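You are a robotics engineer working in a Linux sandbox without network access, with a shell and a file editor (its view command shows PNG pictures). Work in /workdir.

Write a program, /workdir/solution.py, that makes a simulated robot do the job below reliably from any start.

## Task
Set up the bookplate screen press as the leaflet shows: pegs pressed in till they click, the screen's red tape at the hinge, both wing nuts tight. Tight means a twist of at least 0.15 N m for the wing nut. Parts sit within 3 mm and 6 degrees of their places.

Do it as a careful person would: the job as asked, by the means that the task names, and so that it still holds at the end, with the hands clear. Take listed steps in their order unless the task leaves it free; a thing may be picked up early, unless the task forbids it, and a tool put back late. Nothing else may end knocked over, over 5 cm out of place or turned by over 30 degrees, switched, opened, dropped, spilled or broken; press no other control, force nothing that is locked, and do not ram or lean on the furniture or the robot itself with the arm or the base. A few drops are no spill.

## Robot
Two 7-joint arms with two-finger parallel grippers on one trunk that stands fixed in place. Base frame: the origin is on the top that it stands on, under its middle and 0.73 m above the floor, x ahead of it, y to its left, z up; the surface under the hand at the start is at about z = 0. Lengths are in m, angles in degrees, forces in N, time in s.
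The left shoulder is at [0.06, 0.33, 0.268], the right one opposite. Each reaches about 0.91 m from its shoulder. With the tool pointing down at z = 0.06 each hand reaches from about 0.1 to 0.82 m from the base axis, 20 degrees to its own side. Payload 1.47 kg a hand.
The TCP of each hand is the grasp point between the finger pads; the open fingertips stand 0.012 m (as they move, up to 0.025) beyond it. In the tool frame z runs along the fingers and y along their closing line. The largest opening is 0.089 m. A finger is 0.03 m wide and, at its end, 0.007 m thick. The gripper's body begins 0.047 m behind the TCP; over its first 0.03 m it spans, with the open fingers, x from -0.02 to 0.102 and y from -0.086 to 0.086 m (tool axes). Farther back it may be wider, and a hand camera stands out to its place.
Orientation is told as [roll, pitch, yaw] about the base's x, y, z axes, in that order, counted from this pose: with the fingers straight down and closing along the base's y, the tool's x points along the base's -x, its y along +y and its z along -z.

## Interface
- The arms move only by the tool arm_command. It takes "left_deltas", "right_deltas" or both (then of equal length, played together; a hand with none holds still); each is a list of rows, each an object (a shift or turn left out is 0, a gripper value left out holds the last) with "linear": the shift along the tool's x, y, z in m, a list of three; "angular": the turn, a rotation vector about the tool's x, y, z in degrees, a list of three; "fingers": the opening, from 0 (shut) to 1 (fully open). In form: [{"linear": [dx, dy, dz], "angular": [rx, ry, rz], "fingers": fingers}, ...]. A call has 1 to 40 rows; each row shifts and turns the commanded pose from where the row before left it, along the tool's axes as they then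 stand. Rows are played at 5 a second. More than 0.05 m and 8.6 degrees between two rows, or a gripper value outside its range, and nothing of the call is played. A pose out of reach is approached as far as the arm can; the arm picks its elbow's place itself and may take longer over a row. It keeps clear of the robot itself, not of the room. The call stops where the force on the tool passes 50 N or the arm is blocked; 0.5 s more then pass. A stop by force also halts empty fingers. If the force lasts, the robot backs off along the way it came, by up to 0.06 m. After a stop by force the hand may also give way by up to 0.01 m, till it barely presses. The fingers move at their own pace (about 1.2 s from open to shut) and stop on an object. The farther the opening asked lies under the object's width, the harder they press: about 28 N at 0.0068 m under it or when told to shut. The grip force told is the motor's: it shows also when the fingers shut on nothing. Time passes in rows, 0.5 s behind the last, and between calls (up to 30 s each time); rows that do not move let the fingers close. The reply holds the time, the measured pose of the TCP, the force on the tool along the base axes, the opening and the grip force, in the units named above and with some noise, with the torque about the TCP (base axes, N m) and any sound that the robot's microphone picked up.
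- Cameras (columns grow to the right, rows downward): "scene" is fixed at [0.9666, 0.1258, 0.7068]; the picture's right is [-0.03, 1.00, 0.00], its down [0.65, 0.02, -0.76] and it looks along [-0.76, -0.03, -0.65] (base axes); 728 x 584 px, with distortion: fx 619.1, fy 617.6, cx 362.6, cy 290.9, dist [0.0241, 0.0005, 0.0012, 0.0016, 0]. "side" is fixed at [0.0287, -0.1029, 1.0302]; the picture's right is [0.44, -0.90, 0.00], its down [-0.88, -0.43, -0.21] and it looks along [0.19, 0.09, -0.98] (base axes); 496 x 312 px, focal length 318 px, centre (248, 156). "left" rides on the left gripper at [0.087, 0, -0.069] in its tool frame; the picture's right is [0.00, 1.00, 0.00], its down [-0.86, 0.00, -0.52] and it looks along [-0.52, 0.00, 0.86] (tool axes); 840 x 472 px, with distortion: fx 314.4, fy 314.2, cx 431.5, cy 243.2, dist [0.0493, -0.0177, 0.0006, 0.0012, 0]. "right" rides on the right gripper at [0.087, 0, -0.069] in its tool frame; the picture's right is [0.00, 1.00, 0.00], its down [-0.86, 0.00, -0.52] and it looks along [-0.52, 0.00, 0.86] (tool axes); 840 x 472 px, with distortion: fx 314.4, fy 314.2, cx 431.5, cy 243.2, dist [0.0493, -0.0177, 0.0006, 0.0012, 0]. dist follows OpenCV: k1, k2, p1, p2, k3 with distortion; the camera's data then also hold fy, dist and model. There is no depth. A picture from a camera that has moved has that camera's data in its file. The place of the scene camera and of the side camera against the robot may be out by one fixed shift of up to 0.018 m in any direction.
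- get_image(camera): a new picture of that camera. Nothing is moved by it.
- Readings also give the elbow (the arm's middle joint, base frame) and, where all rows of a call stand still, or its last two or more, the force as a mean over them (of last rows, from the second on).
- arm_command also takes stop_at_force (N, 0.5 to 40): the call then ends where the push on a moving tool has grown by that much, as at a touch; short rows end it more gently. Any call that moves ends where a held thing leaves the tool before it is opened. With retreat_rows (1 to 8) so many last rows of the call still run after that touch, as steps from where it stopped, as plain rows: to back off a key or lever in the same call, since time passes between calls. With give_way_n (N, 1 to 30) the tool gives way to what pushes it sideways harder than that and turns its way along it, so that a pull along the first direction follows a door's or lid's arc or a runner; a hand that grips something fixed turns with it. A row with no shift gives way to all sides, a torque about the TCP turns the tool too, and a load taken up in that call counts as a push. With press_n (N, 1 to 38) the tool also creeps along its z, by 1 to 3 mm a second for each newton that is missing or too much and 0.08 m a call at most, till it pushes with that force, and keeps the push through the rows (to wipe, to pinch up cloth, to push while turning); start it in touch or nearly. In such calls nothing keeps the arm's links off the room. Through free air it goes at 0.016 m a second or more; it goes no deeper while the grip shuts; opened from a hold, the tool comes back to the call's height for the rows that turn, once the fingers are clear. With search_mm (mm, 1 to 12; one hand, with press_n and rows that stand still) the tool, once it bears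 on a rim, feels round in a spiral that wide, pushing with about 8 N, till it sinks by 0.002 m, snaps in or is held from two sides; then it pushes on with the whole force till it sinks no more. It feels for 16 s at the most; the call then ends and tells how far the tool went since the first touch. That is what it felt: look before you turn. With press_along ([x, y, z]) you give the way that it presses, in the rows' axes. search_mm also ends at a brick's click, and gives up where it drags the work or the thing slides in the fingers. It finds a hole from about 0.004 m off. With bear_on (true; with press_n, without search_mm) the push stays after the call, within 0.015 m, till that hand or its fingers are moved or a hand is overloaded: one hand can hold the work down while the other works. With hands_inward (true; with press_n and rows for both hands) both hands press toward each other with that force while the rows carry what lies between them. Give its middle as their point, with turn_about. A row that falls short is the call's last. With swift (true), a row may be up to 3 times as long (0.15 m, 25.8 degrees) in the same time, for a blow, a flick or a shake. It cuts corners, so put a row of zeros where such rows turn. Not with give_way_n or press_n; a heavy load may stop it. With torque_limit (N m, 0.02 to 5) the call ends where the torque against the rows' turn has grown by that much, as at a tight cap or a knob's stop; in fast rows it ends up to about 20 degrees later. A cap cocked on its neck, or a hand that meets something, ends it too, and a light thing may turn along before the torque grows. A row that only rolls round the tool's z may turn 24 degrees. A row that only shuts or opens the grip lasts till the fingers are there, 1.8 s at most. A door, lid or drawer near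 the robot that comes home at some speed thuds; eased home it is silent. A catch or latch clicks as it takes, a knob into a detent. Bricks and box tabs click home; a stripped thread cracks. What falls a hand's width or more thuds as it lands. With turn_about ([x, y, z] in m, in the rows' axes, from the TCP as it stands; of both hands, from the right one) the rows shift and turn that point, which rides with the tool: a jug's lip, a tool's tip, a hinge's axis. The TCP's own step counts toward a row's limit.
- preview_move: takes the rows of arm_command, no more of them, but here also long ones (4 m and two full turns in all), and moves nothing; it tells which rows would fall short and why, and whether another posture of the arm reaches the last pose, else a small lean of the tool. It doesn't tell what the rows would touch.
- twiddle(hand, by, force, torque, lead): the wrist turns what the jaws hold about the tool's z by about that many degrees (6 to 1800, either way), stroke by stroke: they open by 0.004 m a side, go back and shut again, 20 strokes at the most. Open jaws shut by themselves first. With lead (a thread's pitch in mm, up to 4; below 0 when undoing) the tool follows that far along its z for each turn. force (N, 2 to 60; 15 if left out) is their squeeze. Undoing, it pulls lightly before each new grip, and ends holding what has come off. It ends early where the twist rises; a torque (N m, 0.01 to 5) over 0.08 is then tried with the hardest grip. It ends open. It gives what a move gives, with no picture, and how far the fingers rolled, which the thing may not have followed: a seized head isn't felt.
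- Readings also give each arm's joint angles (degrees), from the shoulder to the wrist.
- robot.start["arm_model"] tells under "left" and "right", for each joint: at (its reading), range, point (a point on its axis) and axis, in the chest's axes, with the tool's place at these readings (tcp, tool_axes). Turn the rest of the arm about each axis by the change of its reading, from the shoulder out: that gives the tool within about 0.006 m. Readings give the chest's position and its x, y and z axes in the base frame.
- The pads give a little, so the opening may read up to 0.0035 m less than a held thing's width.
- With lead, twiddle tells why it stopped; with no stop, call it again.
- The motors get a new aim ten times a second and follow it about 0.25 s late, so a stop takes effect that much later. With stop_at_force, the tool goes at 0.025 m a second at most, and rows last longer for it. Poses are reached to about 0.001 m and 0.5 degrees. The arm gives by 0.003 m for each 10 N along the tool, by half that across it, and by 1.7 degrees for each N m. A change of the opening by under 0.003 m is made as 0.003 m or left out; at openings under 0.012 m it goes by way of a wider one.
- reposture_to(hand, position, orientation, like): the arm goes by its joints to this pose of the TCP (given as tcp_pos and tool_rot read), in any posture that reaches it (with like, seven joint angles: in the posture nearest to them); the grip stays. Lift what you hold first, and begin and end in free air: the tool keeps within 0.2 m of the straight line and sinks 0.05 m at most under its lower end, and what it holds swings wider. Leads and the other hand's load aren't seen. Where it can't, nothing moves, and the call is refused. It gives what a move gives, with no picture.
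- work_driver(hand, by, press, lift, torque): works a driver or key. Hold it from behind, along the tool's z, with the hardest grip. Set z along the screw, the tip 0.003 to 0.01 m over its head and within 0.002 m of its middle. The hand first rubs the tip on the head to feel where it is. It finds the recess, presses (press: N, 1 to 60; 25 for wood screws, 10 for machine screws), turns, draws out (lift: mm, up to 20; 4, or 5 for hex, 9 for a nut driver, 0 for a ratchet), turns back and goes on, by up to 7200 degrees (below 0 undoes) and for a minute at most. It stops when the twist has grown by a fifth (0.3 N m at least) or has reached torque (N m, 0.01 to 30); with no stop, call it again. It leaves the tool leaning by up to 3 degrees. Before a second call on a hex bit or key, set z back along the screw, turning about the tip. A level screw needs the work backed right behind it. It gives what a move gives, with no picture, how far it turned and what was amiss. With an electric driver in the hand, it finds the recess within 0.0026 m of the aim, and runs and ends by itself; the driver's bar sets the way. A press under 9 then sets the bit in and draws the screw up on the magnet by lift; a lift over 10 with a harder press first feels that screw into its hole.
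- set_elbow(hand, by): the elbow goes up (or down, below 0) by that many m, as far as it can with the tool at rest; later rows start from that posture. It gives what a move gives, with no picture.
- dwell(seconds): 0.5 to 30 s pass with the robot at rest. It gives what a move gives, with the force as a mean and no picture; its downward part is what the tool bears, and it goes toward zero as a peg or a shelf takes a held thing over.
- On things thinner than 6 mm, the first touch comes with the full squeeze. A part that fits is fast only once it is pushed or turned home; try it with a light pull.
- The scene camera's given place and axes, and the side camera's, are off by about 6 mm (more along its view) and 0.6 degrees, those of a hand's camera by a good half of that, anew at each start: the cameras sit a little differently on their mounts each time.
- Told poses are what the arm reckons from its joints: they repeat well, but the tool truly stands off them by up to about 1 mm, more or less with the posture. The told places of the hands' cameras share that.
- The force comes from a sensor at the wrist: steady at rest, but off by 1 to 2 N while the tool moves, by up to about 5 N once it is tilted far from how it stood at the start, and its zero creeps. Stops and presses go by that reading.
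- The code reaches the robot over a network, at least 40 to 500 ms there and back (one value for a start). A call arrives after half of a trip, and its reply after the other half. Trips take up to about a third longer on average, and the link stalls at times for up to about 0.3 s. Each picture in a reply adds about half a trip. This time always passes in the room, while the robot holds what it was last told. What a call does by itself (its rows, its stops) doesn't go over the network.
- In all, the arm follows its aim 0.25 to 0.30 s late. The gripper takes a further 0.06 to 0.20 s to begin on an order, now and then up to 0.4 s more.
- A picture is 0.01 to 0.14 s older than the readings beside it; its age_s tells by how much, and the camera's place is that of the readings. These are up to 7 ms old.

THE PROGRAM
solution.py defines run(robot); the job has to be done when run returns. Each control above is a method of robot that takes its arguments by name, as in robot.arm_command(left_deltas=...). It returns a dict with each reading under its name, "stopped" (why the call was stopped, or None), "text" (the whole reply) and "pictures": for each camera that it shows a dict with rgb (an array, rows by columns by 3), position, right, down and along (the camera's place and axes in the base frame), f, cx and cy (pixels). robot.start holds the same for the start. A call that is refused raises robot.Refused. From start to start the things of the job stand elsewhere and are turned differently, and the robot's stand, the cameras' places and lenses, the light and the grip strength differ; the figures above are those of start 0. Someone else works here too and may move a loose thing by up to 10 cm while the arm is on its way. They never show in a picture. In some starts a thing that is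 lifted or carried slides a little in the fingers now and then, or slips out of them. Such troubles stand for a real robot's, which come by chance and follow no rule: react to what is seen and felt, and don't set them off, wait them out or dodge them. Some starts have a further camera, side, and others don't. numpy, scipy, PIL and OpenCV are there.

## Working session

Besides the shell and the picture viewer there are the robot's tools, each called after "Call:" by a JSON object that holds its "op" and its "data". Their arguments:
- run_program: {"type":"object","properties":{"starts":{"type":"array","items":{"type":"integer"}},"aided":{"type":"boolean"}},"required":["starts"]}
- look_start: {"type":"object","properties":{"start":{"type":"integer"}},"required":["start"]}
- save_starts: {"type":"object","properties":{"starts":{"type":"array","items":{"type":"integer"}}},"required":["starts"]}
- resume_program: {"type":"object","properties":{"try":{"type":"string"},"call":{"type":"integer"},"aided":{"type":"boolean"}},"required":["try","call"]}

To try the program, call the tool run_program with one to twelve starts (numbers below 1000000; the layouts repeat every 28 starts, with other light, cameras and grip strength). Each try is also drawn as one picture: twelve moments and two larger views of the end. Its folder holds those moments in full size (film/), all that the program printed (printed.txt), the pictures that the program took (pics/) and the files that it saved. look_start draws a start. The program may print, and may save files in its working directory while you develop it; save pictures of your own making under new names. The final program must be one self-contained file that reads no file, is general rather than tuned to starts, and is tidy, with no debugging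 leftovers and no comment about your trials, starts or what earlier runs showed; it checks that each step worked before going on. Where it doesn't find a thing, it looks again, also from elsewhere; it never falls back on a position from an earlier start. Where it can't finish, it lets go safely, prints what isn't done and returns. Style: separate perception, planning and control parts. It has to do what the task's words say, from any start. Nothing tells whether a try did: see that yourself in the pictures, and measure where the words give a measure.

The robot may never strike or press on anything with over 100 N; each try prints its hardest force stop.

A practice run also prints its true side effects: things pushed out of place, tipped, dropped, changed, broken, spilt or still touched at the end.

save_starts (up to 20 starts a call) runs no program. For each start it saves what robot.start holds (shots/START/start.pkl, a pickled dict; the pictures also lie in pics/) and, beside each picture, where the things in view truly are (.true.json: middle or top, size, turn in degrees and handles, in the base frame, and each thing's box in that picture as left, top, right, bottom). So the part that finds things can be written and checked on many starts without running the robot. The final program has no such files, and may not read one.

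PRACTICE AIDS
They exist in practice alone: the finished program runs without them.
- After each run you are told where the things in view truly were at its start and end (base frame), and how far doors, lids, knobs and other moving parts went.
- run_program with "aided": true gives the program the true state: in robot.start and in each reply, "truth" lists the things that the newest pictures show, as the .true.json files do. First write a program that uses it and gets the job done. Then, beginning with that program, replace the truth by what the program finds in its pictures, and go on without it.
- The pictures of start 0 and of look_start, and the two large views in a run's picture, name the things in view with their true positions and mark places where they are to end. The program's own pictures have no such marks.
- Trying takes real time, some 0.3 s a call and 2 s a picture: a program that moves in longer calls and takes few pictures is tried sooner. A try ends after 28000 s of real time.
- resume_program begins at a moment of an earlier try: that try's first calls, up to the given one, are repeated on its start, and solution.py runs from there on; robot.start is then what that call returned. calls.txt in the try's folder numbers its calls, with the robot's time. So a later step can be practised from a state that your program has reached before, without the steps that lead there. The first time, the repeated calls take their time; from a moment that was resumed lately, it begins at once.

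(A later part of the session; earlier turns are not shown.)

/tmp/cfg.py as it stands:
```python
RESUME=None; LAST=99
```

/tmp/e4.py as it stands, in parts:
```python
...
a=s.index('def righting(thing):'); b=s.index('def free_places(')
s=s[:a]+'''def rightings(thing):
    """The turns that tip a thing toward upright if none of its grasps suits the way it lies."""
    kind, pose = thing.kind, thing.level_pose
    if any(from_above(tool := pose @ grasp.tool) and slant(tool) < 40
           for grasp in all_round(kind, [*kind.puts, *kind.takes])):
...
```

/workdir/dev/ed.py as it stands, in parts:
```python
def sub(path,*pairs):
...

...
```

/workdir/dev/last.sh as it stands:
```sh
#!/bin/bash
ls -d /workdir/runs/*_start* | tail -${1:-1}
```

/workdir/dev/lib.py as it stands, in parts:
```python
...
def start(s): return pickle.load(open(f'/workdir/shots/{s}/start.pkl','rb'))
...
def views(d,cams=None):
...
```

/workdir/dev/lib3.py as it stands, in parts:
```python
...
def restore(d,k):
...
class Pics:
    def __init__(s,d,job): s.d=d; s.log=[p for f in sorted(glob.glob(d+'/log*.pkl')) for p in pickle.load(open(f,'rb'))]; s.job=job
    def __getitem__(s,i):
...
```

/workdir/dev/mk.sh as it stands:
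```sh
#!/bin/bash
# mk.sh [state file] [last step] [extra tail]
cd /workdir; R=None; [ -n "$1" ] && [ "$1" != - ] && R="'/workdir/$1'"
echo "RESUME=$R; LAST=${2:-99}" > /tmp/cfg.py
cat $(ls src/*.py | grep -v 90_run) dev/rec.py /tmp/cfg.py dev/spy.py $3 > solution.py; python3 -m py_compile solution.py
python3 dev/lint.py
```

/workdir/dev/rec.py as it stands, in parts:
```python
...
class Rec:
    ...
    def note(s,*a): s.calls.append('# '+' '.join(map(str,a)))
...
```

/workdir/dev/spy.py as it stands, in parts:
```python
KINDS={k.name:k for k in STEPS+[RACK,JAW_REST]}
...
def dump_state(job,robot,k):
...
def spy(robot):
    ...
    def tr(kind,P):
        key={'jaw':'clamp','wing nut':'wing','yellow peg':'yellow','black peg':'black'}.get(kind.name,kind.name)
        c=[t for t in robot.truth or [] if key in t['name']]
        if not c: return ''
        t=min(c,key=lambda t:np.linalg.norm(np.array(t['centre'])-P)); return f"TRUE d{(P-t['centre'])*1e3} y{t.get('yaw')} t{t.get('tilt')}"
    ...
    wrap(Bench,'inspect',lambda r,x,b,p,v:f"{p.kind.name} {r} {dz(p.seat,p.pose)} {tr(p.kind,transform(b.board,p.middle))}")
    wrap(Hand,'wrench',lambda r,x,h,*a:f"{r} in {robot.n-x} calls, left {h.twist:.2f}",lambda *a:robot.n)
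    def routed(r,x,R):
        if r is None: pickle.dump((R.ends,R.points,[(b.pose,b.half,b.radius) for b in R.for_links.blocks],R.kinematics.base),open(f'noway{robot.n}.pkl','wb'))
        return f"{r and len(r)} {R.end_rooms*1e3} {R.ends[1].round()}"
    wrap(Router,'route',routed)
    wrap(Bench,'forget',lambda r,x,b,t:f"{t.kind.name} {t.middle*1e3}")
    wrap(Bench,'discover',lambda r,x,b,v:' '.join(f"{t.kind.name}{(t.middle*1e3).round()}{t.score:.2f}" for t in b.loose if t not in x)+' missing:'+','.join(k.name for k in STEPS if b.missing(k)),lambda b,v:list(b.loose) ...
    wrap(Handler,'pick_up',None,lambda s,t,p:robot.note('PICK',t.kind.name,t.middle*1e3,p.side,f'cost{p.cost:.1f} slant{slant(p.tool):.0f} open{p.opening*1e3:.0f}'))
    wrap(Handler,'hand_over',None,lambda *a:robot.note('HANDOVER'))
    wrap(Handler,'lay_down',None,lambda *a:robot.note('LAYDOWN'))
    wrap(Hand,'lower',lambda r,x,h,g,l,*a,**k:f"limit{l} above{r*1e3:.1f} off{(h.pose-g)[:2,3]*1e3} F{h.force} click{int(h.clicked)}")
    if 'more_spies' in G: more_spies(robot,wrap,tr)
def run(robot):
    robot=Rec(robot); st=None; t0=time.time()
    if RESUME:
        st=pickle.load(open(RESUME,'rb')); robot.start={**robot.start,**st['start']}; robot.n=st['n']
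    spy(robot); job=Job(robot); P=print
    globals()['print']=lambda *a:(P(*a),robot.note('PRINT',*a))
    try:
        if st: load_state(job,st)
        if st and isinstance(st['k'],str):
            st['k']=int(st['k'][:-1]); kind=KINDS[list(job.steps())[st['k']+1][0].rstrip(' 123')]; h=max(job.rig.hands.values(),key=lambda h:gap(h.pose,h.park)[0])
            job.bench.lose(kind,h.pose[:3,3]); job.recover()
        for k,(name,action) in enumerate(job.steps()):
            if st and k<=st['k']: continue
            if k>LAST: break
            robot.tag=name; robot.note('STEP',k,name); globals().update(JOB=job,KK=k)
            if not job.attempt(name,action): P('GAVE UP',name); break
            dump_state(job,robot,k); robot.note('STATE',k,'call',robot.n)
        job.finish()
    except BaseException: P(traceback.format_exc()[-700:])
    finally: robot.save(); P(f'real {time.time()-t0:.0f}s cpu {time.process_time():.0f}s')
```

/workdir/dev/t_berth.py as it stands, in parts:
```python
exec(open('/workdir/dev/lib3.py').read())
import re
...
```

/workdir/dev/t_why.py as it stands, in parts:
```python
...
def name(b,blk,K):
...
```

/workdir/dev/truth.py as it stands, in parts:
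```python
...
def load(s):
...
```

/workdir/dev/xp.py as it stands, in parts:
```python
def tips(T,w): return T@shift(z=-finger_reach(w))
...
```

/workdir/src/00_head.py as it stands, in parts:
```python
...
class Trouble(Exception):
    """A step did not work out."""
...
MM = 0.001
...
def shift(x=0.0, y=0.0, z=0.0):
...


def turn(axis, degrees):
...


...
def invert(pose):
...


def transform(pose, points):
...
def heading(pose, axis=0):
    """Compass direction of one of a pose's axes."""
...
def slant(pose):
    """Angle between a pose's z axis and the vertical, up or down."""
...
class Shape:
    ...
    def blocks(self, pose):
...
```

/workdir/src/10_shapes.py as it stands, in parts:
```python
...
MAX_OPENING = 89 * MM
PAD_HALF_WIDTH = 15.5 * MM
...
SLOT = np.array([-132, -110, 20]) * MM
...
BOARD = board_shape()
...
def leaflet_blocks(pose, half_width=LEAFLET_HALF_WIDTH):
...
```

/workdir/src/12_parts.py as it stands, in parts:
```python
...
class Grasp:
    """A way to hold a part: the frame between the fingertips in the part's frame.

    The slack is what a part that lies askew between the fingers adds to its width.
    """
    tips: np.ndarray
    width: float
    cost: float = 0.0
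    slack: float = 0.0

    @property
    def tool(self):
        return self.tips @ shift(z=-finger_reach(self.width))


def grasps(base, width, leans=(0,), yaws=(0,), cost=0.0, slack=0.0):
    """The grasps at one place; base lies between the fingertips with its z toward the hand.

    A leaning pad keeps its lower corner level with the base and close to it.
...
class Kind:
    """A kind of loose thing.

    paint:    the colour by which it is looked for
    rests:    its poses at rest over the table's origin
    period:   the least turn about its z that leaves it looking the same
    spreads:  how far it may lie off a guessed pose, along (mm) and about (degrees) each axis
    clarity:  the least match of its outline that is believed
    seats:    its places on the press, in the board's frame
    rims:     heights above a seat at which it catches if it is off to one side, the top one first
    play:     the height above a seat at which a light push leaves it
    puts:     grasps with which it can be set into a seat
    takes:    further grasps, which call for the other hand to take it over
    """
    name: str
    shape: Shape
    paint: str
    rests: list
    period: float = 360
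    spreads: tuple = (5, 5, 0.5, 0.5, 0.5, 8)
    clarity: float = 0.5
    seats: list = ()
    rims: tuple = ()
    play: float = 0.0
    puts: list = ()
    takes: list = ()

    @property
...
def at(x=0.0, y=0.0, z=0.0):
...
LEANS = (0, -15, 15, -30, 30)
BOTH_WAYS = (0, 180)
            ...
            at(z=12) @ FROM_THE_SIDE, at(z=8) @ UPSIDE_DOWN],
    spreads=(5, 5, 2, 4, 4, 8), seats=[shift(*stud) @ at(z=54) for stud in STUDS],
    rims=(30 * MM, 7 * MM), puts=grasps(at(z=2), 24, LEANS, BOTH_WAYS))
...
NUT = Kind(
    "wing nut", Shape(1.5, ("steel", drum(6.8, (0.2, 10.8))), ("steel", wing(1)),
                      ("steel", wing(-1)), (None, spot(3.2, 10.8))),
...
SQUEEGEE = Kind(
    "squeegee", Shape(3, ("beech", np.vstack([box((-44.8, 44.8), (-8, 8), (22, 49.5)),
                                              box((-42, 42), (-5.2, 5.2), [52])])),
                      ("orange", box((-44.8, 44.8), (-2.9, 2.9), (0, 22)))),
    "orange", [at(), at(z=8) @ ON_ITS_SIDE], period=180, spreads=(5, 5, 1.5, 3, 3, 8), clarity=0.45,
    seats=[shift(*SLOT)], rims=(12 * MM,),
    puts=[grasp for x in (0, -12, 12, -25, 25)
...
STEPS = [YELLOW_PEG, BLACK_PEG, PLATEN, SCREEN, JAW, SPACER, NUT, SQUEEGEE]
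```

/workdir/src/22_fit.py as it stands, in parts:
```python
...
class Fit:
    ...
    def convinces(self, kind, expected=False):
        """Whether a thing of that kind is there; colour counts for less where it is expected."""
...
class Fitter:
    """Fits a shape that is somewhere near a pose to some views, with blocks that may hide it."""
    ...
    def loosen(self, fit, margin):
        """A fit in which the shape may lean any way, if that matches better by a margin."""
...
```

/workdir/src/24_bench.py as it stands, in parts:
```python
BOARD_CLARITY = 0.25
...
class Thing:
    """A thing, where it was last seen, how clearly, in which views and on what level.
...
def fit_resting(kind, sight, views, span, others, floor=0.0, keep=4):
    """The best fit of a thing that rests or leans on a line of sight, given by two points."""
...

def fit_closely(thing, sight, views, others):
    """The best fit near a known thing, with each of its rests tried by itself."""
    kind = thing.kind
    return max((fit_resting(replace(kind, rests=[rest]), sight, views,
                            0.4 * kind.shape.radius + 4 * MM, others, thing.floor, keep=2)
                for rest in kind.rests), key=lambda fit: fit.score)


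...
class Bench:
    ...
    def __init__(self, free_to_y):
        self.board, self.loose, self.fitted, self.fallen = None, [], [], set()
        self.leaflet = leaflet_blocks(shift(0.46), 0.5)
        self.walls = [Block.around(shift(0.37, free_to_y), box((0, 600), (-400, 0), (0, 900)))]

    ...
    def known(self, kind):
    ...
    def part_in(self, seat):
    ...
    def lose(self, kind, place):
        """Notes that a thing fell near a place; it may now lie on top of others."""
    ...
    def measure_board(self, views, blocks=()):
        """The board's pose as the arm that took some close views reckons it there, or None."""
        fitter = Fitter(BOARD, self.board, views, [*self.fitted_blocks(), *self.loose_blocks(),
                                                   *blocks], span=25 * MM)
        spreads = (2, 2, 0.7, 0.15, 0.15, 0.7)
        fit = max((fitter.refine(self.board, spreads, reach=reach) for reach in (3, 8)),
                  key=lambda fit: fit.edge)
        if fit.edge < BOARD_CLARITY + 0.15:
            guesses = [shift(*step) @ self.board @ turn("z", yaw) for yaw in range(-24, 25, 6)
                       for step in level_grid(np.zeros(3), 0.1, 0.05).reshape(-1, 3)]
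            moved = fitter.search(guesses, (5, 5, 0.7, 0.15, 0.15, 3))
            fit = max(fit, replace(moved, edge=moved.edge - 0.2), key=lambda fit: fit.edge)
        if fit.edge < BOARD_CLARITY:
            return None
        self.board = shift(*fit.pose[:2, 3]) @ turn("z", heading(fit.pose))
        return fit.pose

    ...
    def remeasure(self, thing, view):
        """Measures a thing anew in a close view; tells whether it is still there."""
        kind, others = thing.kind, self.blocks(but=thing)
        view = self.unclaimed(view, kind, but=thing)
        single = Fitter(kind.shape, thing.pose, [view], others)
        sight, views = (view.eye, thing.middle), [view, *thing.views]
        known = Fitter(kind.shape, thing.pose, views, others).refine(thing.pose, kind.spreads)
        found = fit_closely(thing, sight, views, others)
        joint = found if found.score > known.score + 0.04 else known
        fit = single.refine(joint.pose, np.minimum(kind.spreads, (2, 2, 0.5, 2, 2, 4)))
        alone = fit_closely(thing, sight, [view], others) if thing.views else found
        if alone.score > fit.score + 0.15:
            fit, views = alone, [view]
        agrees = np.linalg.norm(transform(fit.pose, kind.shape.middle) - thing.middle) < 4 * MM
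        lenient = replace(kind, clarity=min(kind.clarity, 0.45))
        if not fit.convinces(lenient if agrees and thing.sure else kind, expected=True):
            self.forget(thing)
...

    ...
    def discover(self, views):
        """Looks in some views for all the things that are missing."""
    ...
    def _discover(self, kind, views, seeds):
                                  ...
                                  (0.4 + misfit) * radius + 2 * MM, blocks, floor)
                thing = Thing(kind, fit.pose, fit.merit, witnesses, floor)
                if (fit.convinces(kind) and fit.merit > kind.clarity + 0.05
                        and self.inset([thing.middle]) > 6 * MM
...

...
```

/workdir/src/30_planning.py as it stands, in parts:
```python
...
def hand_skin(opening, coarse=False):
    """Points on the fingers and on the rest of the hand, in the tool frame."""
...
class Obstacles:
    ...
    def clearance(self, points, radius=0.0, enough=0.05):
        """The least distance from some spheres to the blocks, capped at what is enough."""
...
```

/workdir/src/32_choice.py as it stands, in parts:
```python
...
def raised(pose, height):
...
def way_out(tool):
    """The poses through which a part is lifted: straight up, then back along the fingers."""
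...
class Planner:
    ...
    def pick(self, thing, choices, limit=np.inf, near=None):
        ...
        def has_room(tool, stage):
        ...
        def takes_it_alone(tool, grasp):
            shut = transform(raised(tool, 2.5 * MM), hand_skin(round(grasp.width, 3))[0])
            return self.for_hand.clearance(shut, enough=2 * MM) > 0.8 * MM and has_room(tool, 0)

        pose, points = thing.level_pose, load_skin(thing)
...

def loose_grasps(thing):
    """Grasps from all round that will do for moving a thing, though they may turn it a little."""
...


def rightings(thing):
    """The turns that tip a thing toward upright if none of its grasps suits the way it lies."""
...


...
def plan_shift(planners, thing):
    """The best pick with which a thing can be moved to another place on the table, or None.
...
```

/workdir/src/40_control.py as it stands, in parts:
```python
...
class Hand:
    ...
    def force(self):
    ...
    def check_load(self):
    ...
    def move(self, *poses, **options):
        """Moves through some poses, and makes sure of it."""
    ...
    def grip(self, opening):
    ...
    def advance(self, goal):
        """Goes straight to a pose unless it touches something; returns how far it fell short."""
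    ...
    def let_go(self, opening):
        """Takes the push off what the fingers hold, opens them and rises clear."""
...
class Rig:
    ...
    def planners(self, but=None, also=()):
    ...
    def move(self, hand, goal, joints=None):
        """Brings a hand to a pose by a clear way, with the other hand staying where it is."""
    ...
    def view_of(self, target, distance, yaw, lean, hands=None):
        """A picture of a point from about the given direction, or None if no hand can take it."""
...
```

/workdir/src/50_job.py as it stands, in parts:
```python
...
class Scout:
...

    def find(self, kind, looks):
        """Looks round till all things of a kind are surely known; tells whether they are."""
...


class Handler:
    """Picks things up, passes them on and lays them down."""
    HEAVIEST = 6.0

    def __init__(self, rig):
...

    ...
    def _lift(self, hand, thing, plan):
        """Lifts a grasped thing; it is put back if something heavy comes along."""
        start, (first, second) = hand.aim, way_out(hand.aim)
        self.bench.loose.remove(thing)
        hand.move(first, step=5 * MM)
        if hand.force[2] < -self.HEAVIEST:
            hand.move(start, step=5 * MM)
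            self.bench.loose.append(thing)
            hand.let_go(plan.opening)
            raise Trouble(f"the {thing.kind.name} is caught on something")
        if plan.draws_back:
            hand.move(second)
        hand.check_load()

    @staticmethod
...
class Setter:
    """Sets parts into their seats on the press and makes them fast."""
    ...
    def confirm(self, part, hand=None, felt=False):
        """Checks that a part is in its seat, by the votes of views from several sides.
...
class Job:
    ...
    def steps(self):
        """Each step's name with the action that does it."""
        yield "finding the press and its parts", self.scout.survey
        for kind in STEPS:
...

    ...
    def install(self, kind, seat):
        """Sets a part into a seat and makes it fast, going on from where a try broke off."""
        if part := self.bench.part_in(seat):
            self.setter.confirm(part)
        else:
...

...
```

```bash
cd /workdir && cat dev/lib.py | head -12 | cut -c1-200; cat > dev/t_atop0.py <<'E'
exec(open('/workdir/dev/lib3.py').read())
KEY={'jaw':'clamp','wing nut':'wing','yellow peg':'yellow','black peg':'black'}
names=['finding the press and its parts']+[f"{k.name} {n}" if len(k.seats)>1 else k.name for k in STEPS for n in range(1,len(k.seats)+1)]
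out=[]
for d in sorted(glob.glob('/workdir/runs/0[34][0-9]_*')):
    if d.split('/')[-1][:3]<'034' or not glob.glob(d+'/log*.pkl'): continue
    log=[p for f in sorted(glob.glob(d+'/log*.pkl')) for p in pickle.load(open(f,'rb'))]; C={}
    for i,p in enumerate(log):
        if p['tag'] not in names[1:]: continue
        k=names.index(p['tag']); kind=KINDS[p['tag'].rstrip(' 123')]
        if not os.path.exists(f'{d}/state{k-1}.pkl') or max(p['read']['left_finger_force'],p['read']['right_finger_force'])>5: continue
        st=pickle.load(open(f'{d}/state{k-1}.pkl','rb'))
        for t in p['truth'] or []:
            c=np.array(t['centre'])
            if KEY.get(kind.name,kind.name) in t['name'] and 'board' not in t['name'] and c[2]>(0.027 if kind is SQUEEGEE else 0.021):
                if min(np.linalg.norm((transform(st['board']@s,kind.shape.middle)-c)[:2]) for s in kind.seats)<0.004: continue
                C.setdefault((k,kind.name,tuple((c*250).round())),[]).append((i,c,t.get('tilt')))
    for (k,n,_),v in C.items(): out.append((d,k,n,v[0][1],v[0][2],[a[0] for a in v])); print(d[14:],k,n,(v[0][1]*1e3).round(),v[0][2],len(v))
pickle.dump(out,open('/workdir/dev/atop.pkl','wb'))
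E
export OMP_NUM_THREADS=1; sed -i '1a import os' dev/t_atop0.py; time python3 dev/t_atop0.py | sed 's/  */ /g' | paste - - | column -t -s$'\t'
```

```text
import glob,sys,pickle
sys.path.insert(0,'/workdir/dev')
for f in sorted(glob.glob('/workdir/src/*.py')): exec(compile(open(f).read(),f,'exec'))
np.set_printoptions(precision=1,suppress=True,linewidth=200)
def start(s): return pickle.load(open(f'/workdir/shots/{s}/start.pkl','rb'))
DATA=sorted(glob.glob('/workdir/runs/009_*')+glob.glob('/workdir/runs/015_*')+glob.glob('/workdir/runs/016_*'))
def views(d,cams=None):
    cams=cams or {'left':Camera(),'right':Camera()}; out=[]
    for p in pickle.load(open(d+'/log.pkl','rb')):
        h=p['hand']; r=p['read']; p['rgb']=cv2.imdecode(p.pop('png'),1)
        tool=rigid(Rotation.from_euler('xyz',r[h+'_tool_rot'],degrees=True).as_matrix(),r[h+'_tcp_pos'])@DOWN
        v=View(p,tool,r[h+'_grip_width'],cams[h]); v.robot=robot_blocks(r,h,d); v.read=r; v.tag=p['tag']; v.side=h; v.truth=p.get('truth'); v.n=p['n']; out.append(v)bash: column: command not found

real	0m7.236s
user	0m1.492s
sys	0m2.531s
```

```bash
cd /workdir && export OMP_NUM_THREADS=1; python3 dev/t_atop0.py | sed 's/  */ /g; s/\. / /g;s/_start/_/' | paste - - - 
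```

```text
035_207 4 black peg [271 85 28.] 90 38	035_207 4 black peg [271 77 28.] 90 1	035_207 5 black peg [271 77 28.] 90 6
035_220 2 yellow peg [ 372 -183 27.] 90 9	035_220 2 yellow peg [ 372 -172 27.] 90 2	035_220 2 yellow peg [ 369 -165 27.] 90 1
035_220 3 yellow peg [ 369 -165 27.] 90 65	035_223 6 platen [278 181 31.] 6 7	038_229 12 wing nut [311 -16 42.] 90 12
038_230 4 black peg [ 267 -114 28.] 90 6	038_231 5 black peg [274 58 30.] 28 9	038_231 5 black peg [276 53 28.] 90 1
038_234 7 screen [281 183 49.] 3 2	039_236 2 yellow peg [365 1 27.] 90 44	039_238 4 black peg [270 261 28.] 90 46
039_240 3 yellow peg [321 212 27.] 90 9	039_245 7 screen [ 302 -190 44.] 1 7	039_245 7 screen [ 322 -190 46.] 4 7
039_246 7 screen [330 132 45.] 0 7	042_236 2 yellow peg [359 1 27.] 90 4	042_236 11 spacer [348 131 25.] 180 2
042_251 6 platen [267 180 31.] 11 4	042_252 11 spacer [305 96 40.] 0 4	042_255 7 screen [272 190 48.] 4 4
042_256 2 yellow peg [ 291 -244 27.] 90 4	042_257 12 wing nut [353 -67 39.] 65 1	043_250 4 black peg [283 214 28.] 90 4
043_252 2 yellow peg [373 100 27.] 90 1	043_252 2 yellow peg [368 100 27.] 90 6	043_255 7 screen [277 171 49.] 4 4
044_259 7 screen [320 114 48.] 4 4	044_262 4 black peg [204 233 28.] 90 4	044_263 4 black peg [307 110 32.] 180 5
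044_264 4 black peg [295 -23 28.] 90 1	044_265 6 platen [285 173 34.] 0 5	044_267 2 yellow peg [380 -79 32.] 180 5
044_267 4 black peg [ 268 -133 28.] 90 2	044_268 4 black peg [269 211 28.] 90 4	044_270 9 jaw [419 3 62.] 103 22
```

```bash
cd /workdir && cat > dev/t_lean.py <<'E'
exec(open('/workdir/dev/lib3.py').read())
d,k,n,c,tilt,idx=[a for a in pickle.load(open('/workdir/dev/atop.pkl','rb')) if '270' in a[0]][0]
job=restore(d,k-1); b=job.bench; P=Pics(d,job); kind=KINDS[n]
b.loose=[t for t in b.loose if t.kind is not kind]; base=list(b.loose); b.lose(kind,c)
def leans(kind,ang=25):
    for rest,axis,angle in itertools.product(kind.rests,"xy",(-ang,ang)):
        pose=turn(axis,angle)@rest
        yield shift(z=-transform(pose,kind.shape.corners)[:,2].min())@pose
for i in idx[:14]:
    v=P[i]; b.loose=list(base); t=time.time(); b.discover([v]); T=b.known(kind); t1=time.time()
    if not T: print(i,'none',f'{t1-t:.0f}s'); continue
    th=min(T,key=lambda t:np.linalg.norm(t.middle-c))
    f=fit_resting(replace(kind,rests=list(leans(kind))),(v.eye,th.middle),th.views,0.4*kind.shape.radius,b.blocks(but=th),th.floor,keep=6)
    print(i,f'dist{np.linalg.norm(v.eye-c):.2f} fl{th.floor*1e3:.0f}',(th.middle-c)*1e3,f'{th.score:.2f} s{slant(th.pose):.0f} {t1-t:.0f}s |',(transform(f.pose,kind.shape.middle)-c)*1e3,f'{f.merit:.2f} s{slant(f.pose):.0f} h{heading(f.pose):.0f} {time.time()-t1:.0f}s')
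E
export OMP_NUM_THREADS=1; python3 dev/t_lean.py
```

```text
54 none 9s
55 dist0.20 fl43 [-1.8  3.  -1.8] 0.88 s71 4s | [-1.3  0.3 -0.1] 1.15 s78 h-38 2s
56 dist0.23 fl43 [-0.9  6.8 -8.1] 0.91 s84 5s | [-1.2  0.7 -0.7] 1.05 s77 h-37 1s
57 dist0.24 fl43 [-7.1  5.2 -6.7] 1.03 s85 4s | [-2.6  2.8  3.1] 1.02 s82 h-34 2s
58 dist0.24 fl43 [-0.7  6.3 -6.6] 0.83 s69 12s | [-1.1 -0.1  0.1] 1.11 s79 h-37 2s
59 dist0.23 fl38 [ -0.3  -2.9 -12.2] 1.02 s78 6s | [-0.5 -2.5 -8. ] 1.10 s74 h-28 1s
60 dist0.24 fl34 [  2.8   2.3 -16. ] 0.87 s86 11s | [ 0.4 -0.1 -5.1] 1.10 s78 h-37 2s
61 dist0.25 fl34 [ -0.8   9.7 -16.8] 0.78 s83 7s | [-1.5  2.2 -3.3] 1.17 s78 h-36 2s
62 dist0.18 fl43 [ 0.3 -0.6 -7.5] 0.89 s18 5s | [-3.  -0.4 -1.5] 1.00 s71 h-27 2s
63 dist0.24 fl53 [-20.9  30.8  11.5] 0.78 s9 11s | [-22.2  27.1  15.9] 0.70 s22 h93 2s
64 dist0.23 fl42 [-2.5  0.1 -7.6] 0.96 s84 4s | [0.  1.3 0.9] 1.04 s83 h-36 2s
65 dist0.24 fl43 [-4.5  5.4 -6.9] 0.95 s89 5s | [-4.5  2.  -2.3] 0.95 s74 h-33 2s
66 dist0.24 fl43 [-1.9  6.  -4.9] 0.82 s69 11s | [-1.3 -0.1  0.1] 1.10 s79 h-37 2s
67 dist0.23 fl40 [-0.4 -2.1 -8.6] 0.95 s9 6s | [-0.7 -3.1 -5.5] 1.08 s71 h-26 2s
```

```bash
cd /workdir && grep -c "measure_board NONE" runs/04*/trace.txt | grep -v ":0"; cat dev/ed.py; cat > /tmp/e.py <<'E'
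exec(open('/workdir/dev/ed.py').read())
sub('src/12_parts.py',
'''    rests:    its poses at rest over the table's origin
''','''    rests:    its poses at rest over the table's origin
    tip:      how far it is tipped where it has fallen across a step
''',
'''    rests: list
    period''','''    rests: list
    tip: float = 0.0
    period''',
'''    @property
    def entry(self):''','''    @property
    def tipped_rests(self):
        poses = [turn(axis, angle) @ rest
                 for rest in self.rests for axis in "xy" for angle in (-self.tip, self.tip)]
        return [shift(z=-transform(pose, self.shape.corners)[:, 2].min()) @ pose for pose in poses]

    @property
    def entry(self):''',
'''    spreads=(5, 5, 2, 4, 4, 8), seats''','''    tip=25, spreads=(5, 5, 2, 4, 4, 8), seats''',
'''    seats=[shift(*SLOT)], rims''','''    tip=18, seats=[shift(*SLOT)], rims''')
sub('src/24_bench.py',
'''def fit_closely(thing, sight, views, others):
    """The best fit near a known thing, with each of its rests tried by itself."""
    kind = thing.kind
    return max((fit_resting(replace(kind, rests=[rest]), sight, views,
                            0.4 * kind.shape.radius + 4 * MM, others, thing.floor, keep=2)
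                for rest in kind.rests), key=lambda fit: fit.score)
''','''def fit_tipped(kind, level, views, others, floor):
    """The fit of a fallen thing that lies across a step, if that is better than a level fit."""
    if not kind.tip or not level.convinces(replace(kind, clarity=0.8 * kind.clarity)):
        return level
    sight = views[0].eye, transform(level.pose, kind.shape.middle)
    fit = fit_resting(replace(kind, rests=kind.tipped_rests), sight, views, 0.4 * kind.shape.radius,
                      others, floor, keep=6)
    fit = Fitter(kind.shape, fit.pose, views, others).loosen(fit, 0)
    return fit if fit.score > level.score + 0.05 else level


def fit_closely(thing, sight, views, others, fallen):
    """The best fit near a known thing, with each of its rests tried by itself."""
    kind = thing.kind
    fit = max((fit_resting(replace(kind, rests=[rest]), sight, views,
                           0.4 * kind.shape.radius + 4 * MM, others, thing.floor, keep=2)
               for rest in kind.rests), key=lambda fit: fit.score)
    return fit_tipped(kind, fit, views, others, thing.floor) if fallen else fit
''',
'''        sight, views = (view.eye, thing.middle), [view, *thing.views]
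''','''        sight, views, fallen = (view.eye, thing.middle), [view, *thing.views], kind in self.fallen
''',
"found = fit_closely(thing, sight, views, others)","found = fit_closely(thing, sight, views, others, fallen)",
"fit_closely(thing, sight, [view], others) if","fit_closely(thing, sight, [view], others, fallen) if",
'''                thing = Thing(kind, fit.pose, fit.merit, witnesses, floor)
''','''                if kind in self.fallen:
                    fit = fit_tipped(kind, fit, witnesses, blocks, floor)
                thing = Thing(kind, fit.pose, fit.merit, witnesses, floor)
''',
'''        self.leaflet = leaflet_blocks(shift(0.46), 0.5)
''','''        self.board_showed = True
        self.leaflet = leaflet_blocks(shift(0.46), 0.5)
''',
'''        if fit.edge < BOARD_CLARITY:
            return None
''','''        self.board_showed = fit.edge > BOARD_CLARITY
        if not self.board_showed:
            return None
''')
sub('src/32_choice.py',
'''            shut = transform(raised(tool, 2.5 * MM), hand_skin(round(grasp.width, 3))[0])
            return self.for_hand.clearance(shut, enough=2 * MM) > 0.8 * MM and has_room(tool, 0)
''','''            widths = (grasp.width + np.arange(0, grasp.slack + MM, 10 * MM)).round(3)
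            swept = transform(raised(tool, 2.5 * MM), np.vstack([hand_skin(width)[0]
                                                                 for width in widths]))
            return self.for_hand.clearance(swept, enough=2 * MM) > 0.8 * MM and has_room(tool, 0)
''')
s=open('src/32_choice.py').read(); a=s.index('def loose_grasps'); b=s.index('def rightings')
s=s[:a]+'''def snug(grasp, shape):
    """A grasp centred on and sized to the piece of a shape between its pads, or None."""
    points = transform(invert(grasp.tips), np.vstack([shape.points, shape.corners]))
    points = points[(np.abs(points[:, 0]) < PAD_HALF_WIDTH + 2 * MM) & (points[:, 2] < 2 * MM)]
    if not len(points) or np.ptp(points, axis=0).min() < 6 * MM:
        return None
    askew = np.radians(np.arange(-40, 41, 10))
    width = np.ptp(points[:, :2] @ [np.sin(askew), np.cos(askew)], axis=0).min()
    low, high = points[:, 1].min(), points[:, 1].max()
    return Grasp(grasp.tips @ shift(y=(low + high) / 2), width, grasp.cost, high - low - width + MM)


def loose_grasps(thing):
    """Grasps from all round that will do for moving a thing, though they may turn it a little."""
    shape, pose, rough = thing.kind.shape, thing.level_pose, []
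    corners = transform(pose, shape.corners)
    heights = np.maximum(corners[:, 2].min() + 1.3 * MM, corners[:, 2].max() - np.r_[30, 20] * MM)
    _, sides, along = cv2.minAreaRect(np.float32(corners[:, :2] / MM))
    along += 90 * (sides[1] > sides[0])
    end = np.clip(max(sides) / 2 - 8, 0, 18)
    leans = LEANS + (-37, 37, -45, 45, -60, 60)
    for height, skew in itertools.product(heights[:1 + (np.ptp(heights) > 4 * MM)],
                                          range(-90, 90, 15)):
        base = shift(*thing.middle[:2], height) @ turn("z", along + skew)
        span = np.ptp(transform(invert(base), corners)[:, 1]) / MM
        places = [(0, leans), (10, [0]), (15, [0])]
        places += [(end, leans), (1.6 * end, LEANS)] if end and not skew else []
        for offset, its_leans in places:
            cost = span / min(sides) - 1 + offset / min(30, max(sides)) + (height > heights[0]) / 2
            for place in {-offset, offset}:
                rough += grasps(invert(pose) @ base @ at(place), span, its_leans, BOTH_WAYS, cost)
    return [grasp for grasp in filter(None, (snug(grasp, shape) for grasp in rough))
            if grasp.width + grasp.slack < MAX_OPENING - 6 * MM]


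'''+s[b:]
open('src/32_choice.py','w').write(s)
sub('src/50_job.py',
'''    HEAVIEST = 6.0
''','''    HEAVIEST = 3.0
''',
'''        start, (first, second) = hand.aim, way_out(hand.aim)
        self.bench.loose.remove(thing)
        hand.move(first, step=5 * MM)
        if hand.force[2] < -self.HEAVIEST:
            hand.move(start, step=5 * MM)
            self.bench.loose.append(thing)
            hand.let_go(plan.opening)
            raise Trouble(f"the {thing.kind.name} is caught on something")
        if plan.draws_back:
            hand.move(second)
        hand.check_load()
''','''        start = hand.aim
        self.bench.loose.remove(thing)
        for pose in [raised(start, 5 * MM), *way_out(start)[:1 + plan.draws_back]]:
            hand.move(pose, step=10 * MM)
            if np.linalg.norm(hand.force * (0.4, 0.4, 1)) > self.HEAVIEST:
                hand.advance(start)
                self.bench.loose.append(thing)
                hand.let_go(plan.opening)
                raise Trouble(f"the {thing.kind.name} is caught on something")
        hand.check_load()
''',
'''    def find(self, kind, looks):''','''    def check_board(self):
        """Looks for the board again, from higher up, if it did not show in the last close view."""
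        middle = transform(self.bench.board, BOARD.middle)
        for yaw in (0, 120, 240):
            if not self.bench.board_showed and (view := self.rig.view_of(middle, 0.33, yaw, 0)):
                self.bench.measure_board([view])
        if not self.bench.board_showed:
            raise Trouble("the press board is no longer found")

    def find(self, kind, looks):''',
'''        if part := self.bench.part_in(seat):
            self.setter.confirm(part)''','''        self.scout.check_board()
        if part := self.bench.part_in(seat):
            self.setter.confirm(part)''')
E
python3 /tmp/e.py; dev/build.sh; python3 dev/lint.py -l
cat > dev/t_lean.py <<'E'
exec(open('/workdir/dev/lib3.py').read())
d,k,n,c,tilt,idx=[a for a in pickle.load(open('/workdir/dev/atop.pkl','rb')) if '270' in a[0]][0]
job=restore(d,k-1); b=job.bench; P=Pics(d,job); kind=KINDS[n]
b.loose=[t for t in b.loose if t.kind is not kind]; base=list(b.loose); b.lose(kind,c)
for i in idx[:12]:
    v=P[i]; b.loose=list(base); t=time.time(); b.discover([v]); T=b.known(kind); t1=time.time()
    if not T: print(i,'none',f'{t1-t:.0f}s'); continue
    th=min(T,key=lambda t:np.linalg.norm(t.middle-c))
    p=plan_shift(job.rig.planners(th),th)
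    print(i,f'fl{th.floor*1e3:.0f}',(th.middle-c)*1e3,f'{th.score:.2f} s{slant(th.pose):.0f} {t1-t:.0f}s |',p and f'{p.side} c{p.cost:.1f} w{p.grasp.width*1e3:.0f}+{p.grasp.slack*1e3:.0f} o{p.opening*1e3:.0f} s{slant(p.tool):.0f} tips{p.grasp.tips[:3,3]*1e3} y{p.grasp.tips[:3,1]}',f'{time.time()-t1:.0f}s')
E
export OMP_NUM_THREADS=1; python3 dev/t_lean.py
```

```text
runs/040_start236/trace.txt:48
def sub(path,*pairs):
    p='/workdir/'+path; s=open(p).read()
    for a,b in zip(pairs[::2],pairs[1::2]):
        assert s.count(a)==1,(path,s.count(a),a[:80]); s=s.replace(a,b)
    open(p,'w').write(s)

def cut(path,a,b,new):
    p='/workdir/'+path; s=open(p).read(); i=s.index(a); j=s.index(b,i) if b else len(s); open(p,'w').write(s[:i]+new+s[j:])
undefined self in top
undefined points in top
undefined enters in top
undefined leaves in top
no attribute part.tolist 2087
54 fl53 [-6.7  1.  11.1] 0.91 s77 6s | left c2.0 w46+12 o72 s45 tips[ -4.5  -2.5 -14.9] y[-0.8  0.6 -0.1] 1s
55 fl43 [-0.9  1.3 -1.7] 1.19 s76 6s | left c2.1 w46+13 o73 s37 tips[ -3.1  -0.5 -15. ] y[-0.8  0.6 -0.1] 1s
56 fl43 [-1.3  0.8 -1.1] 1.17 s77 7s | left c2.1 w45+13 o73 s37 tips[ -3.4  -0.8 -15.1] y[-0.8  0.6 -0.1] 1s
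57 fl43 [-7.1  5.2 -6.7] 1.03 s85 6s | None 1s
58 fl43 [-0.3  1.5 -2.6] 1.14 s77 7s | left c2.1 w45+14 o73 s37 tips[ -3.3  -0.9 -15.1] y[-0.8  0.6 -0.1] 1s
59 fl38 [-0.5 -2.5 -8. ] 1.10 s74 7s | left c7.3 w7+1 o12 s30 tips[-14.2  -3.9   6.3] y[ 0.   0.3 -1. ] 2s
60 fl53 [-6.1  3.   9.4] 0.90 s78 7s | left c2.1 w46+14 o74 s45 tips[ -2.6  -1.4 -14.3] y[-0.9  0.5 -0.1] 1s
61 fl43 [-0.6 -0.9  1.6] 1.17 s78 4s | left c2.1 w46+13 o73 s37 tips[ -3.2  -1.3 -15.1] y[-0.8  0.6 -0.1] 1s
62 fl43 [-3.  -0.4 -1.5] 1.00 s71 6s | left c2.5 w40+14 o69 s37 tips[  0.7  -2.1 -15. ] y[-1.   0.1 -0.2] 1s
63 fl34 [ 0.4  0.4 -5. ] 1.13 s77 17s | left c3.3 w32+11 o57 s60 tips[-16.7  -9.4 -16.3] y[-0.8  0.6 -0.1] 1s
64 fl42 [-0.9  0.3 -0.5] 1.11 s76 5s | left c2.1 w45+13 o73 s37 tips[ -3.5  -0.8 -15.1] y[-0.8  0.6 -0.1] 1s
65 fl43 [-4.5  5.4 -6.9] 0.95 s89 6s | None 1s
```

```bash
cd /workdir && cat > dev/inject2.py <<'E'
# practice only: lets parts fall beside their seats, to exercise the recovery code
DROPS={'jaw 1':2,'jaw 2':2}
SKIP=('yellow','platen')
def more_spies(robot,wrap,tr):
    if RESUME: return
    seed=int(robot.start['pictures']['left']['rgb'].sum())%100000; rng=np.random.default_rng(seed); hover=Setter._hover
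    def new(s,h,seat):
        r=hover(s,h,seat)
        if DROPS.get(robot.tag,0):
            DROPS[robot.tag]-=1; a=rng.uniform(0,6.28); d=rng.uniform(4,12)*MM
            h.move(shift(d*np.cos(a),d*np.sin(a),rng.uniform(5,25)*MM)@h.aim@turn('x',rng.uniform(-5,5))@turn('z',rng.uniform(-10,10)))
            robot.note('INJECT',h.load.kind.name,h.pose[:3,3]*1e3); h.grip(h.opening+8*MM); h.grip(0); n=f"{KK-1}{'de'[DROPS[robot.tag]]}"
            dump_state(JOB,robot,n); robot.note('STATE',n,'call',robot.n); h.check_load()
        return r
    Setter._hover=new
E
python3 - <<'E'
exec(open('/workdir/dev/ed.py').read())
sub('dev/spy.py',"            if k>LAST: break\n","            if k>LAST: break\n            if name.startswith(globals().get('SKIP',())): dump_state(job,robot,k); continue\n",
"open{p.opening*1e3:.0f}'","open{p.opening*1e3:.0f} w{p.grasp.width*1e3:.0f}+{p.grasp.slack*1e3:.0f}'")
E
dev/mk.sh - 9 dev/inject2.py >/dev/null
```

```text
(no output)
```

Call:
{"op": "run_program", "data": {"starts": [280,270,283,284,285,286,287,288,289,290,291,292], "aided": true}}

```text
start 280: the program ran to its end; ended at 2011 s after 1175 calls; force stops 0; side effects: none; picture: runs/046_start280/film.png
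truly, at the start (base frame, m): teal platen middle [0.218, 0.487, 0.006], turned -98.0 degrees; bookplate screen middle [0.411, 0.359, 0.01], turned -90.0 degrees; red clamp jaw middle [0.102, 0.18, 0.005], turned -146.0 degrees; white spacer middle [0.499, -0.184, 0.005], turned -28.0 degrees; red clamp jaw middle [0.19, 0.162, 0.005], turned -69.0 degrees; white spacer middle [0.194, 0.081, 0.005], turned 175.0 degrees; small squeegee middle [0.384, -0.07, 0.026], turned -94.0 degrees; yellow register peg middle [0.302, -0.05, 0.016], turned -95.0 degrees; yellow register peg middle [0.298, -0.093, 0.016], turned -95.0 degrees; yellow register peg middle [0.172, -0.217, 0.007], turned -94.0 degrees; black rest peg middle [0.254, -0.067, 0.016], turned -95.0 degrees; black rest peg middle [0.136, -0.044, 0.008], turned 10.0 degrees; wing nut middle [0.483, -0.033, 0.01], turned -74.0 degrees; wing nut middle [0.405, -0.156, 0.007], turned -163.0 degrees; leaflet middle [0.625, 0.13, 0.133], turned -92.0 degrees; hinge bar middle [0.427, 0.13, 0.034], turned to -0.0 degrees (shut 0.0, open 70.0)
truly, at the end (base frame, m): teal platen middle [0.218, 0.487, 0.006], turned -98.0 degrees; bookplate screen middle [0.336, 0.131, 0.045], turned -90.0 degrees; red clamp jaw middle [0.42, 0.185, 0.048], turned -91.0 degrees; red clamp jaw middle [0.419, 0.075, 0.048], turned -90.0 degrees; small squeegee middle [0.384, -0.07, 0.026], turned -94.0 degrees; yellow register peg middle [0.172, -0.217, 0.007], turned -94.0 degrees; black rest peg middle [0.27, 0.062, 0.023], turned 106.0 degrees; wing nut middle [0.483, -0.033, 0.01], turned -74.0 degrees; wing nut middle [0.405, -0.156, 0.007], turned -163.0 degrees; jaw rest middle [0.257, 0.35, 0.013], turned -90.0 degrees
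truly, parts that move: hinge bar turns from 0 (shut) to 70 (open) degrees: -0 at the start, -0 to -0 on the way, -0 at the end
The jaw slipped out of the fingers over its place.
jaw 1: the jaw is not in its place
The jaw slipped out of the fingers over its place.
jaw 1: the jaw is not in its place
jaw 1: no hand can bring the jaw from where it lies to its place
The jaw slipped out of the fingers over its place.
jaw 1: the jaw is not in its place
jaw 1: the left hand did not reach its goal
jaw 1: the jaw slipped out of the fingers
jaw 2: the fingers did not close on the jaw
jaw 2: the fingers did not close on the jaw
jaw 2: the fingers did not close on the jaw
The jaw slipped out of the fingers over its place.
jaw 2: the jaw is not in its place
jaw 2: the jaw is caught on something
jaw 2: the right hand did not reach its goal
The jaw slipped out of the fingers over its place.
jaw 2: the jaw is not in its place
jaw 2: the fingers did not close on the jaw
real 2961s cpu 490s

start 270: the program ran to its end; ended at 2022 s after 1113 calls; force stops 0; side effects: none; picture: runs/046_start270/film.png
truly, at the start (base frame, m): teal platen middle [0.324, 0.461, 0.006], turned -10.0 degrees; bookplate screen middle [0.407, 0.263, 0.01], turned -87.0 degrees; red clamp jaw middle [0.193, 0.108, 0.005], turned 130.0 degrees; white spacer middle [0.495, -0.247, 0.005], turned -53.0 degrees; red clamp jaw middle [0.234, 0.377, 0.005], turned 138.0 degrees; white spacer middle [0.19, -0.007, 0.005], turned -32.0 degrees; small squeegee middle [0.279, -0.38, 0.026], turned -140.0 degrees; yellow register peg middle [0.323, -0.144, 0.016], turned -91.0 degrees; yellow register peg middle [0.322, -0.188, 0.016], turned -91.0 degrees; yellow register peg middle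 [0.321, -0.232, 0.016], turned -91.0 degrees; black rest peg middle [0.178, -0.183, 0.008], turned 128.0 degrees; black rest peg middle [0.07, -0.159, 0.008], turned 44.0 degrees; wing nut middle [0.473, -0.141, 0.007], turned -158.0 degrees; wing nut middle [0.43, -0.216, 0.007], turned -67.0 degrees; hinge bar middle [0.427, 0.03, 0.034], turned to -0.0 degrees (shut 0.0, open 70.0); screen press board middle [0.356, 0.02, 0.02], turned -90.0 degrees
truly, at the end (base frame, m): teal platen middle [0.324, 0.461, 0.006], turned -10.0 degrees; bookplate screen middle [0.335, 0.029, 0.045], turned -90.0 degrees; red clamp jaw middle [0.421, 0.084, 0.048], turned -90.0 degrees; white spacer middle [0.495, -0.247, 0.005], turned -53.0 degrees; red clamp jaw middle [0.419, -0.025, 0.048], turned -90.0 degrees; white spacer middle [0.19, -0.007, 0.005], turned -32.0 degrees; small squeegee middle [0.279, -0.38, 0.026], turned -140.0 degrees; yellow register peg middle [0.323, -0.144, 0.016], turned -91.0 degrees; yellow register peg middle [0.322, -0.188, 0.016], turned -91.0 degrees; yellow register peg middle [0.321, -0.232, 0.016], turned -91.0 degrees; black rest peg middle [0.27, 0.098, 0.022], turned 105.0 degrees; black rest peg middle [0.27, -0.038, 0.023], turned 76.0 degrees; wing nut middle [0.431, 0.225, 0.007], turned -114.0 degrees; wing nut middle [0.43, -0.216, 0.007], turned -67.0 degrees; jaw rest middle [0.257, 0.25, 0.013], turned -90.0 degrees; peg rack middle [0.313, -0.212, 0.011], turned -91.0 degrees
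truly, parts that move: hinge bar turns from 0 (shut) to 70 (open) degrees: -0 at the start, -0 to -0 on the way, -0 at the end
jaw 1: the jaw slipped out of the fingers
The jaw slipped out of the fingers over its place.
jaw 1: the jaw is not in its place
The jaw slipped out of the fingers over its place.
jaw 1: the jaw is not in its place
jaw 1: the left hand was stopped in row 1 (left hand): the held thing left the tool; the commanded pose is now the measured one
jaw 2: the right hand did not reach its goal
The jaw slipped out of the fingers over its place.
jaw 2: the jaw is not in its place
jaw 2: no hand can bring the jaw from where it lies to its place
jaw 2: no hand can bring the jaw from where it lies to its place
jaw 2: no hand can bring the jaw from where it lies to its place
jaw 2: no hand can bring the jaw from where it lies to its place
jaw 2: no hand can bring the jaw from where it lies to its place
jaw 2: no hand can bring the jaw from where it lies to its place
jaw 2: no hand can bring the jaw from where it lies to its place
jaw 2: no hand can bring the jaw from where it lies to its place
jaw 2: no hand can bring the jaw from where it lies to its place
jaw 2: the right hand did not reach its goal
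jaw 2: the right hand did not reach its goal
jaw 2: the right hand was stopped in row 3 (right hand): the held thing left the tool; the commanded pose is now the measured one
The jaw slipped out of the fingers over its place.
jaw 2: the jaw is not in its place
real 2944s cpu 415s

start 283: the program ran to its end; ended at 1601 s after 941 calls; force stops 0; side effects: none; picture: runs/046_start283/film.png
truly, at the start (base frame, m): teal platen middle [0.223, 0.561, 0.006], turned -179.0 degrees; bookplate screen middle [0.376, 0.47, 0.01], turned -81.0 degrees; red clamp jaw middle [0.1, 0.154, 0.005], turned 88.0 degrees; white spacer middle [0.429, -0.045, 0.005], turned -2.0 degrees; red clamp jaw middle [0.202, 0.34, 0.02], turned 67.0 degrees; white spacer middle [0.336, -0.186, 0.005], turned -144.0 degrees; small squeegee middle [0.165, -0.145, 0.026], turned -16.0 degrees; yellow register peg middle [0.279, 0.0, 0.016], turned -93.0 degrees; yellow register peg middle [0.277, -0.044, 0.016], turned -93.0 degrees; yellow register peg middle [0.274, -0.087, 0.016], turned -93.0 degrees; black rest peg middle [0.06, 0.068, 0.008], turned 33.0 degrees; black rest peg middle [0.177, -0.037, 0.008], turned -75.0 degrees; wing nut middle [0.385, 0.008, 0.007], turned -13.0 degrees; wing nut middle [0.417, -0.116, 0.007], turned 112.0 degrees; leaflet middle [0.571, 0.143, 0.133], turned -91.0 degrees; peg rack middle [0.267, -0.067, 0.011], turned -93.0 degrees
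truly, at the end (base frame, m): teal platen middle [0.223, 0.561, 0.006], turned -179.0 degrees; bookplate screen middle [0.285, 0.183, 0.045], turned -88.0 degrees; red clamp jaw middle [0.402, 0.196, 0.05], turned 3.0 degrees; white spacer middle [0.429, -0.045, 0.005], turned -2.0 degrees; red clamp jaw middle [0.368, 0.241, 0.048], turned -89.0 degrees; white spacer middle [0.336, -0.186, 0.005], turned -144.0 degrees; small squeegee middle [0.165, -0.145, 0.026], turned -16.0 degrees; yellow register peg middle [0.279, 0.0, 0.016], turned -93.0 degrees; yellow register peg middle [0.277, -0.044, 0.016], turned -93.0 degrees; yellow register peg middle [0.274, -0.087, 0.016], turned -93.0 degrees; black rest peg middle [0.221, 0.113, 0.023], turned 124.0 degrees; wing nut middle [0.506, -0.145, 0.007], turned 77.0 degrees; wing nut middle [0.417, -0.116, 0.007], turned 112.0 degrees; jaw rest middle [0.226, 0.384, 0.013], turned -98.0 degrees; hinge bar middle [0.376, 0.186, 0.034], turned to -0.0 degrees (shut 0.0, open 70.0); screen press board middle [0.305, 0.174, 0.02], turned -88.0 degrees
truly, parts that move: hinge bar turns from 0 (shut) to 70 (open) degrees: -0 at the start, -0 to -0 on the way, -0 at the end
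black peg 2: the right hand did not reach its goal
The jaw slipped out of the fingers over its place.
jaw 1: the jaw is not in its place
jaw 1: the right hand did not reach its goal
jaw 1: the right hand did not reach its goal
jaw 1: the right hand was stopped in row 1 (right hand): the held thing left the tool; the commanded pose is now the measured one
jaw 1: the press board does not show
The jaw slipped out of the fingers over its place.
jaw 1: the jaw is not in its place
jaw 1: the fingers did not close on the jaw
jaw 2: no hand can bring the jaw from where it lies to its place
jaw 2: no hand can bring the jaw from where it lies to its place
jaw 2: no hand can bring the jaw from where it lies to its place
jaw 2: no hand can bring the jaw from where it lies to its place
jaw 2: no hand can bring the jaw from where it lies to its place
jaw 2: no hand can bring the jaw from where it lies to its place
jaw 2: no hand can bring the jaw from where it lies to its place
jaw 2: no hand can bring the jaw from where it lies to its place
jaw 2: no hand can bring the jaw from where it lies to its place
The jaw slipped out of the fingers over its place.
jaw 2: the jaw is not in its place
jaw 2: no hand can bring the jaw from where it lies to its place
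jaw 2: no hand can bring the jaw from where it lies to its place
jaw 2: no hand can bring the jaw from where it lies to its place
jaw 2: no hand can bring the jaw from where it lies to its place
The jaw slipped out of the fingers over its place.
jaw 2: the jaw is not in its place
jaw 2: the fingers were held up on their way to the jaw
GAVE UP jaw 2
real 2318s cpu 315s

start 284: the program ran to its end; ended at 2365 s after 1111 calls; force stops 0; side effects: none; picture: runs/046_start284/film.png
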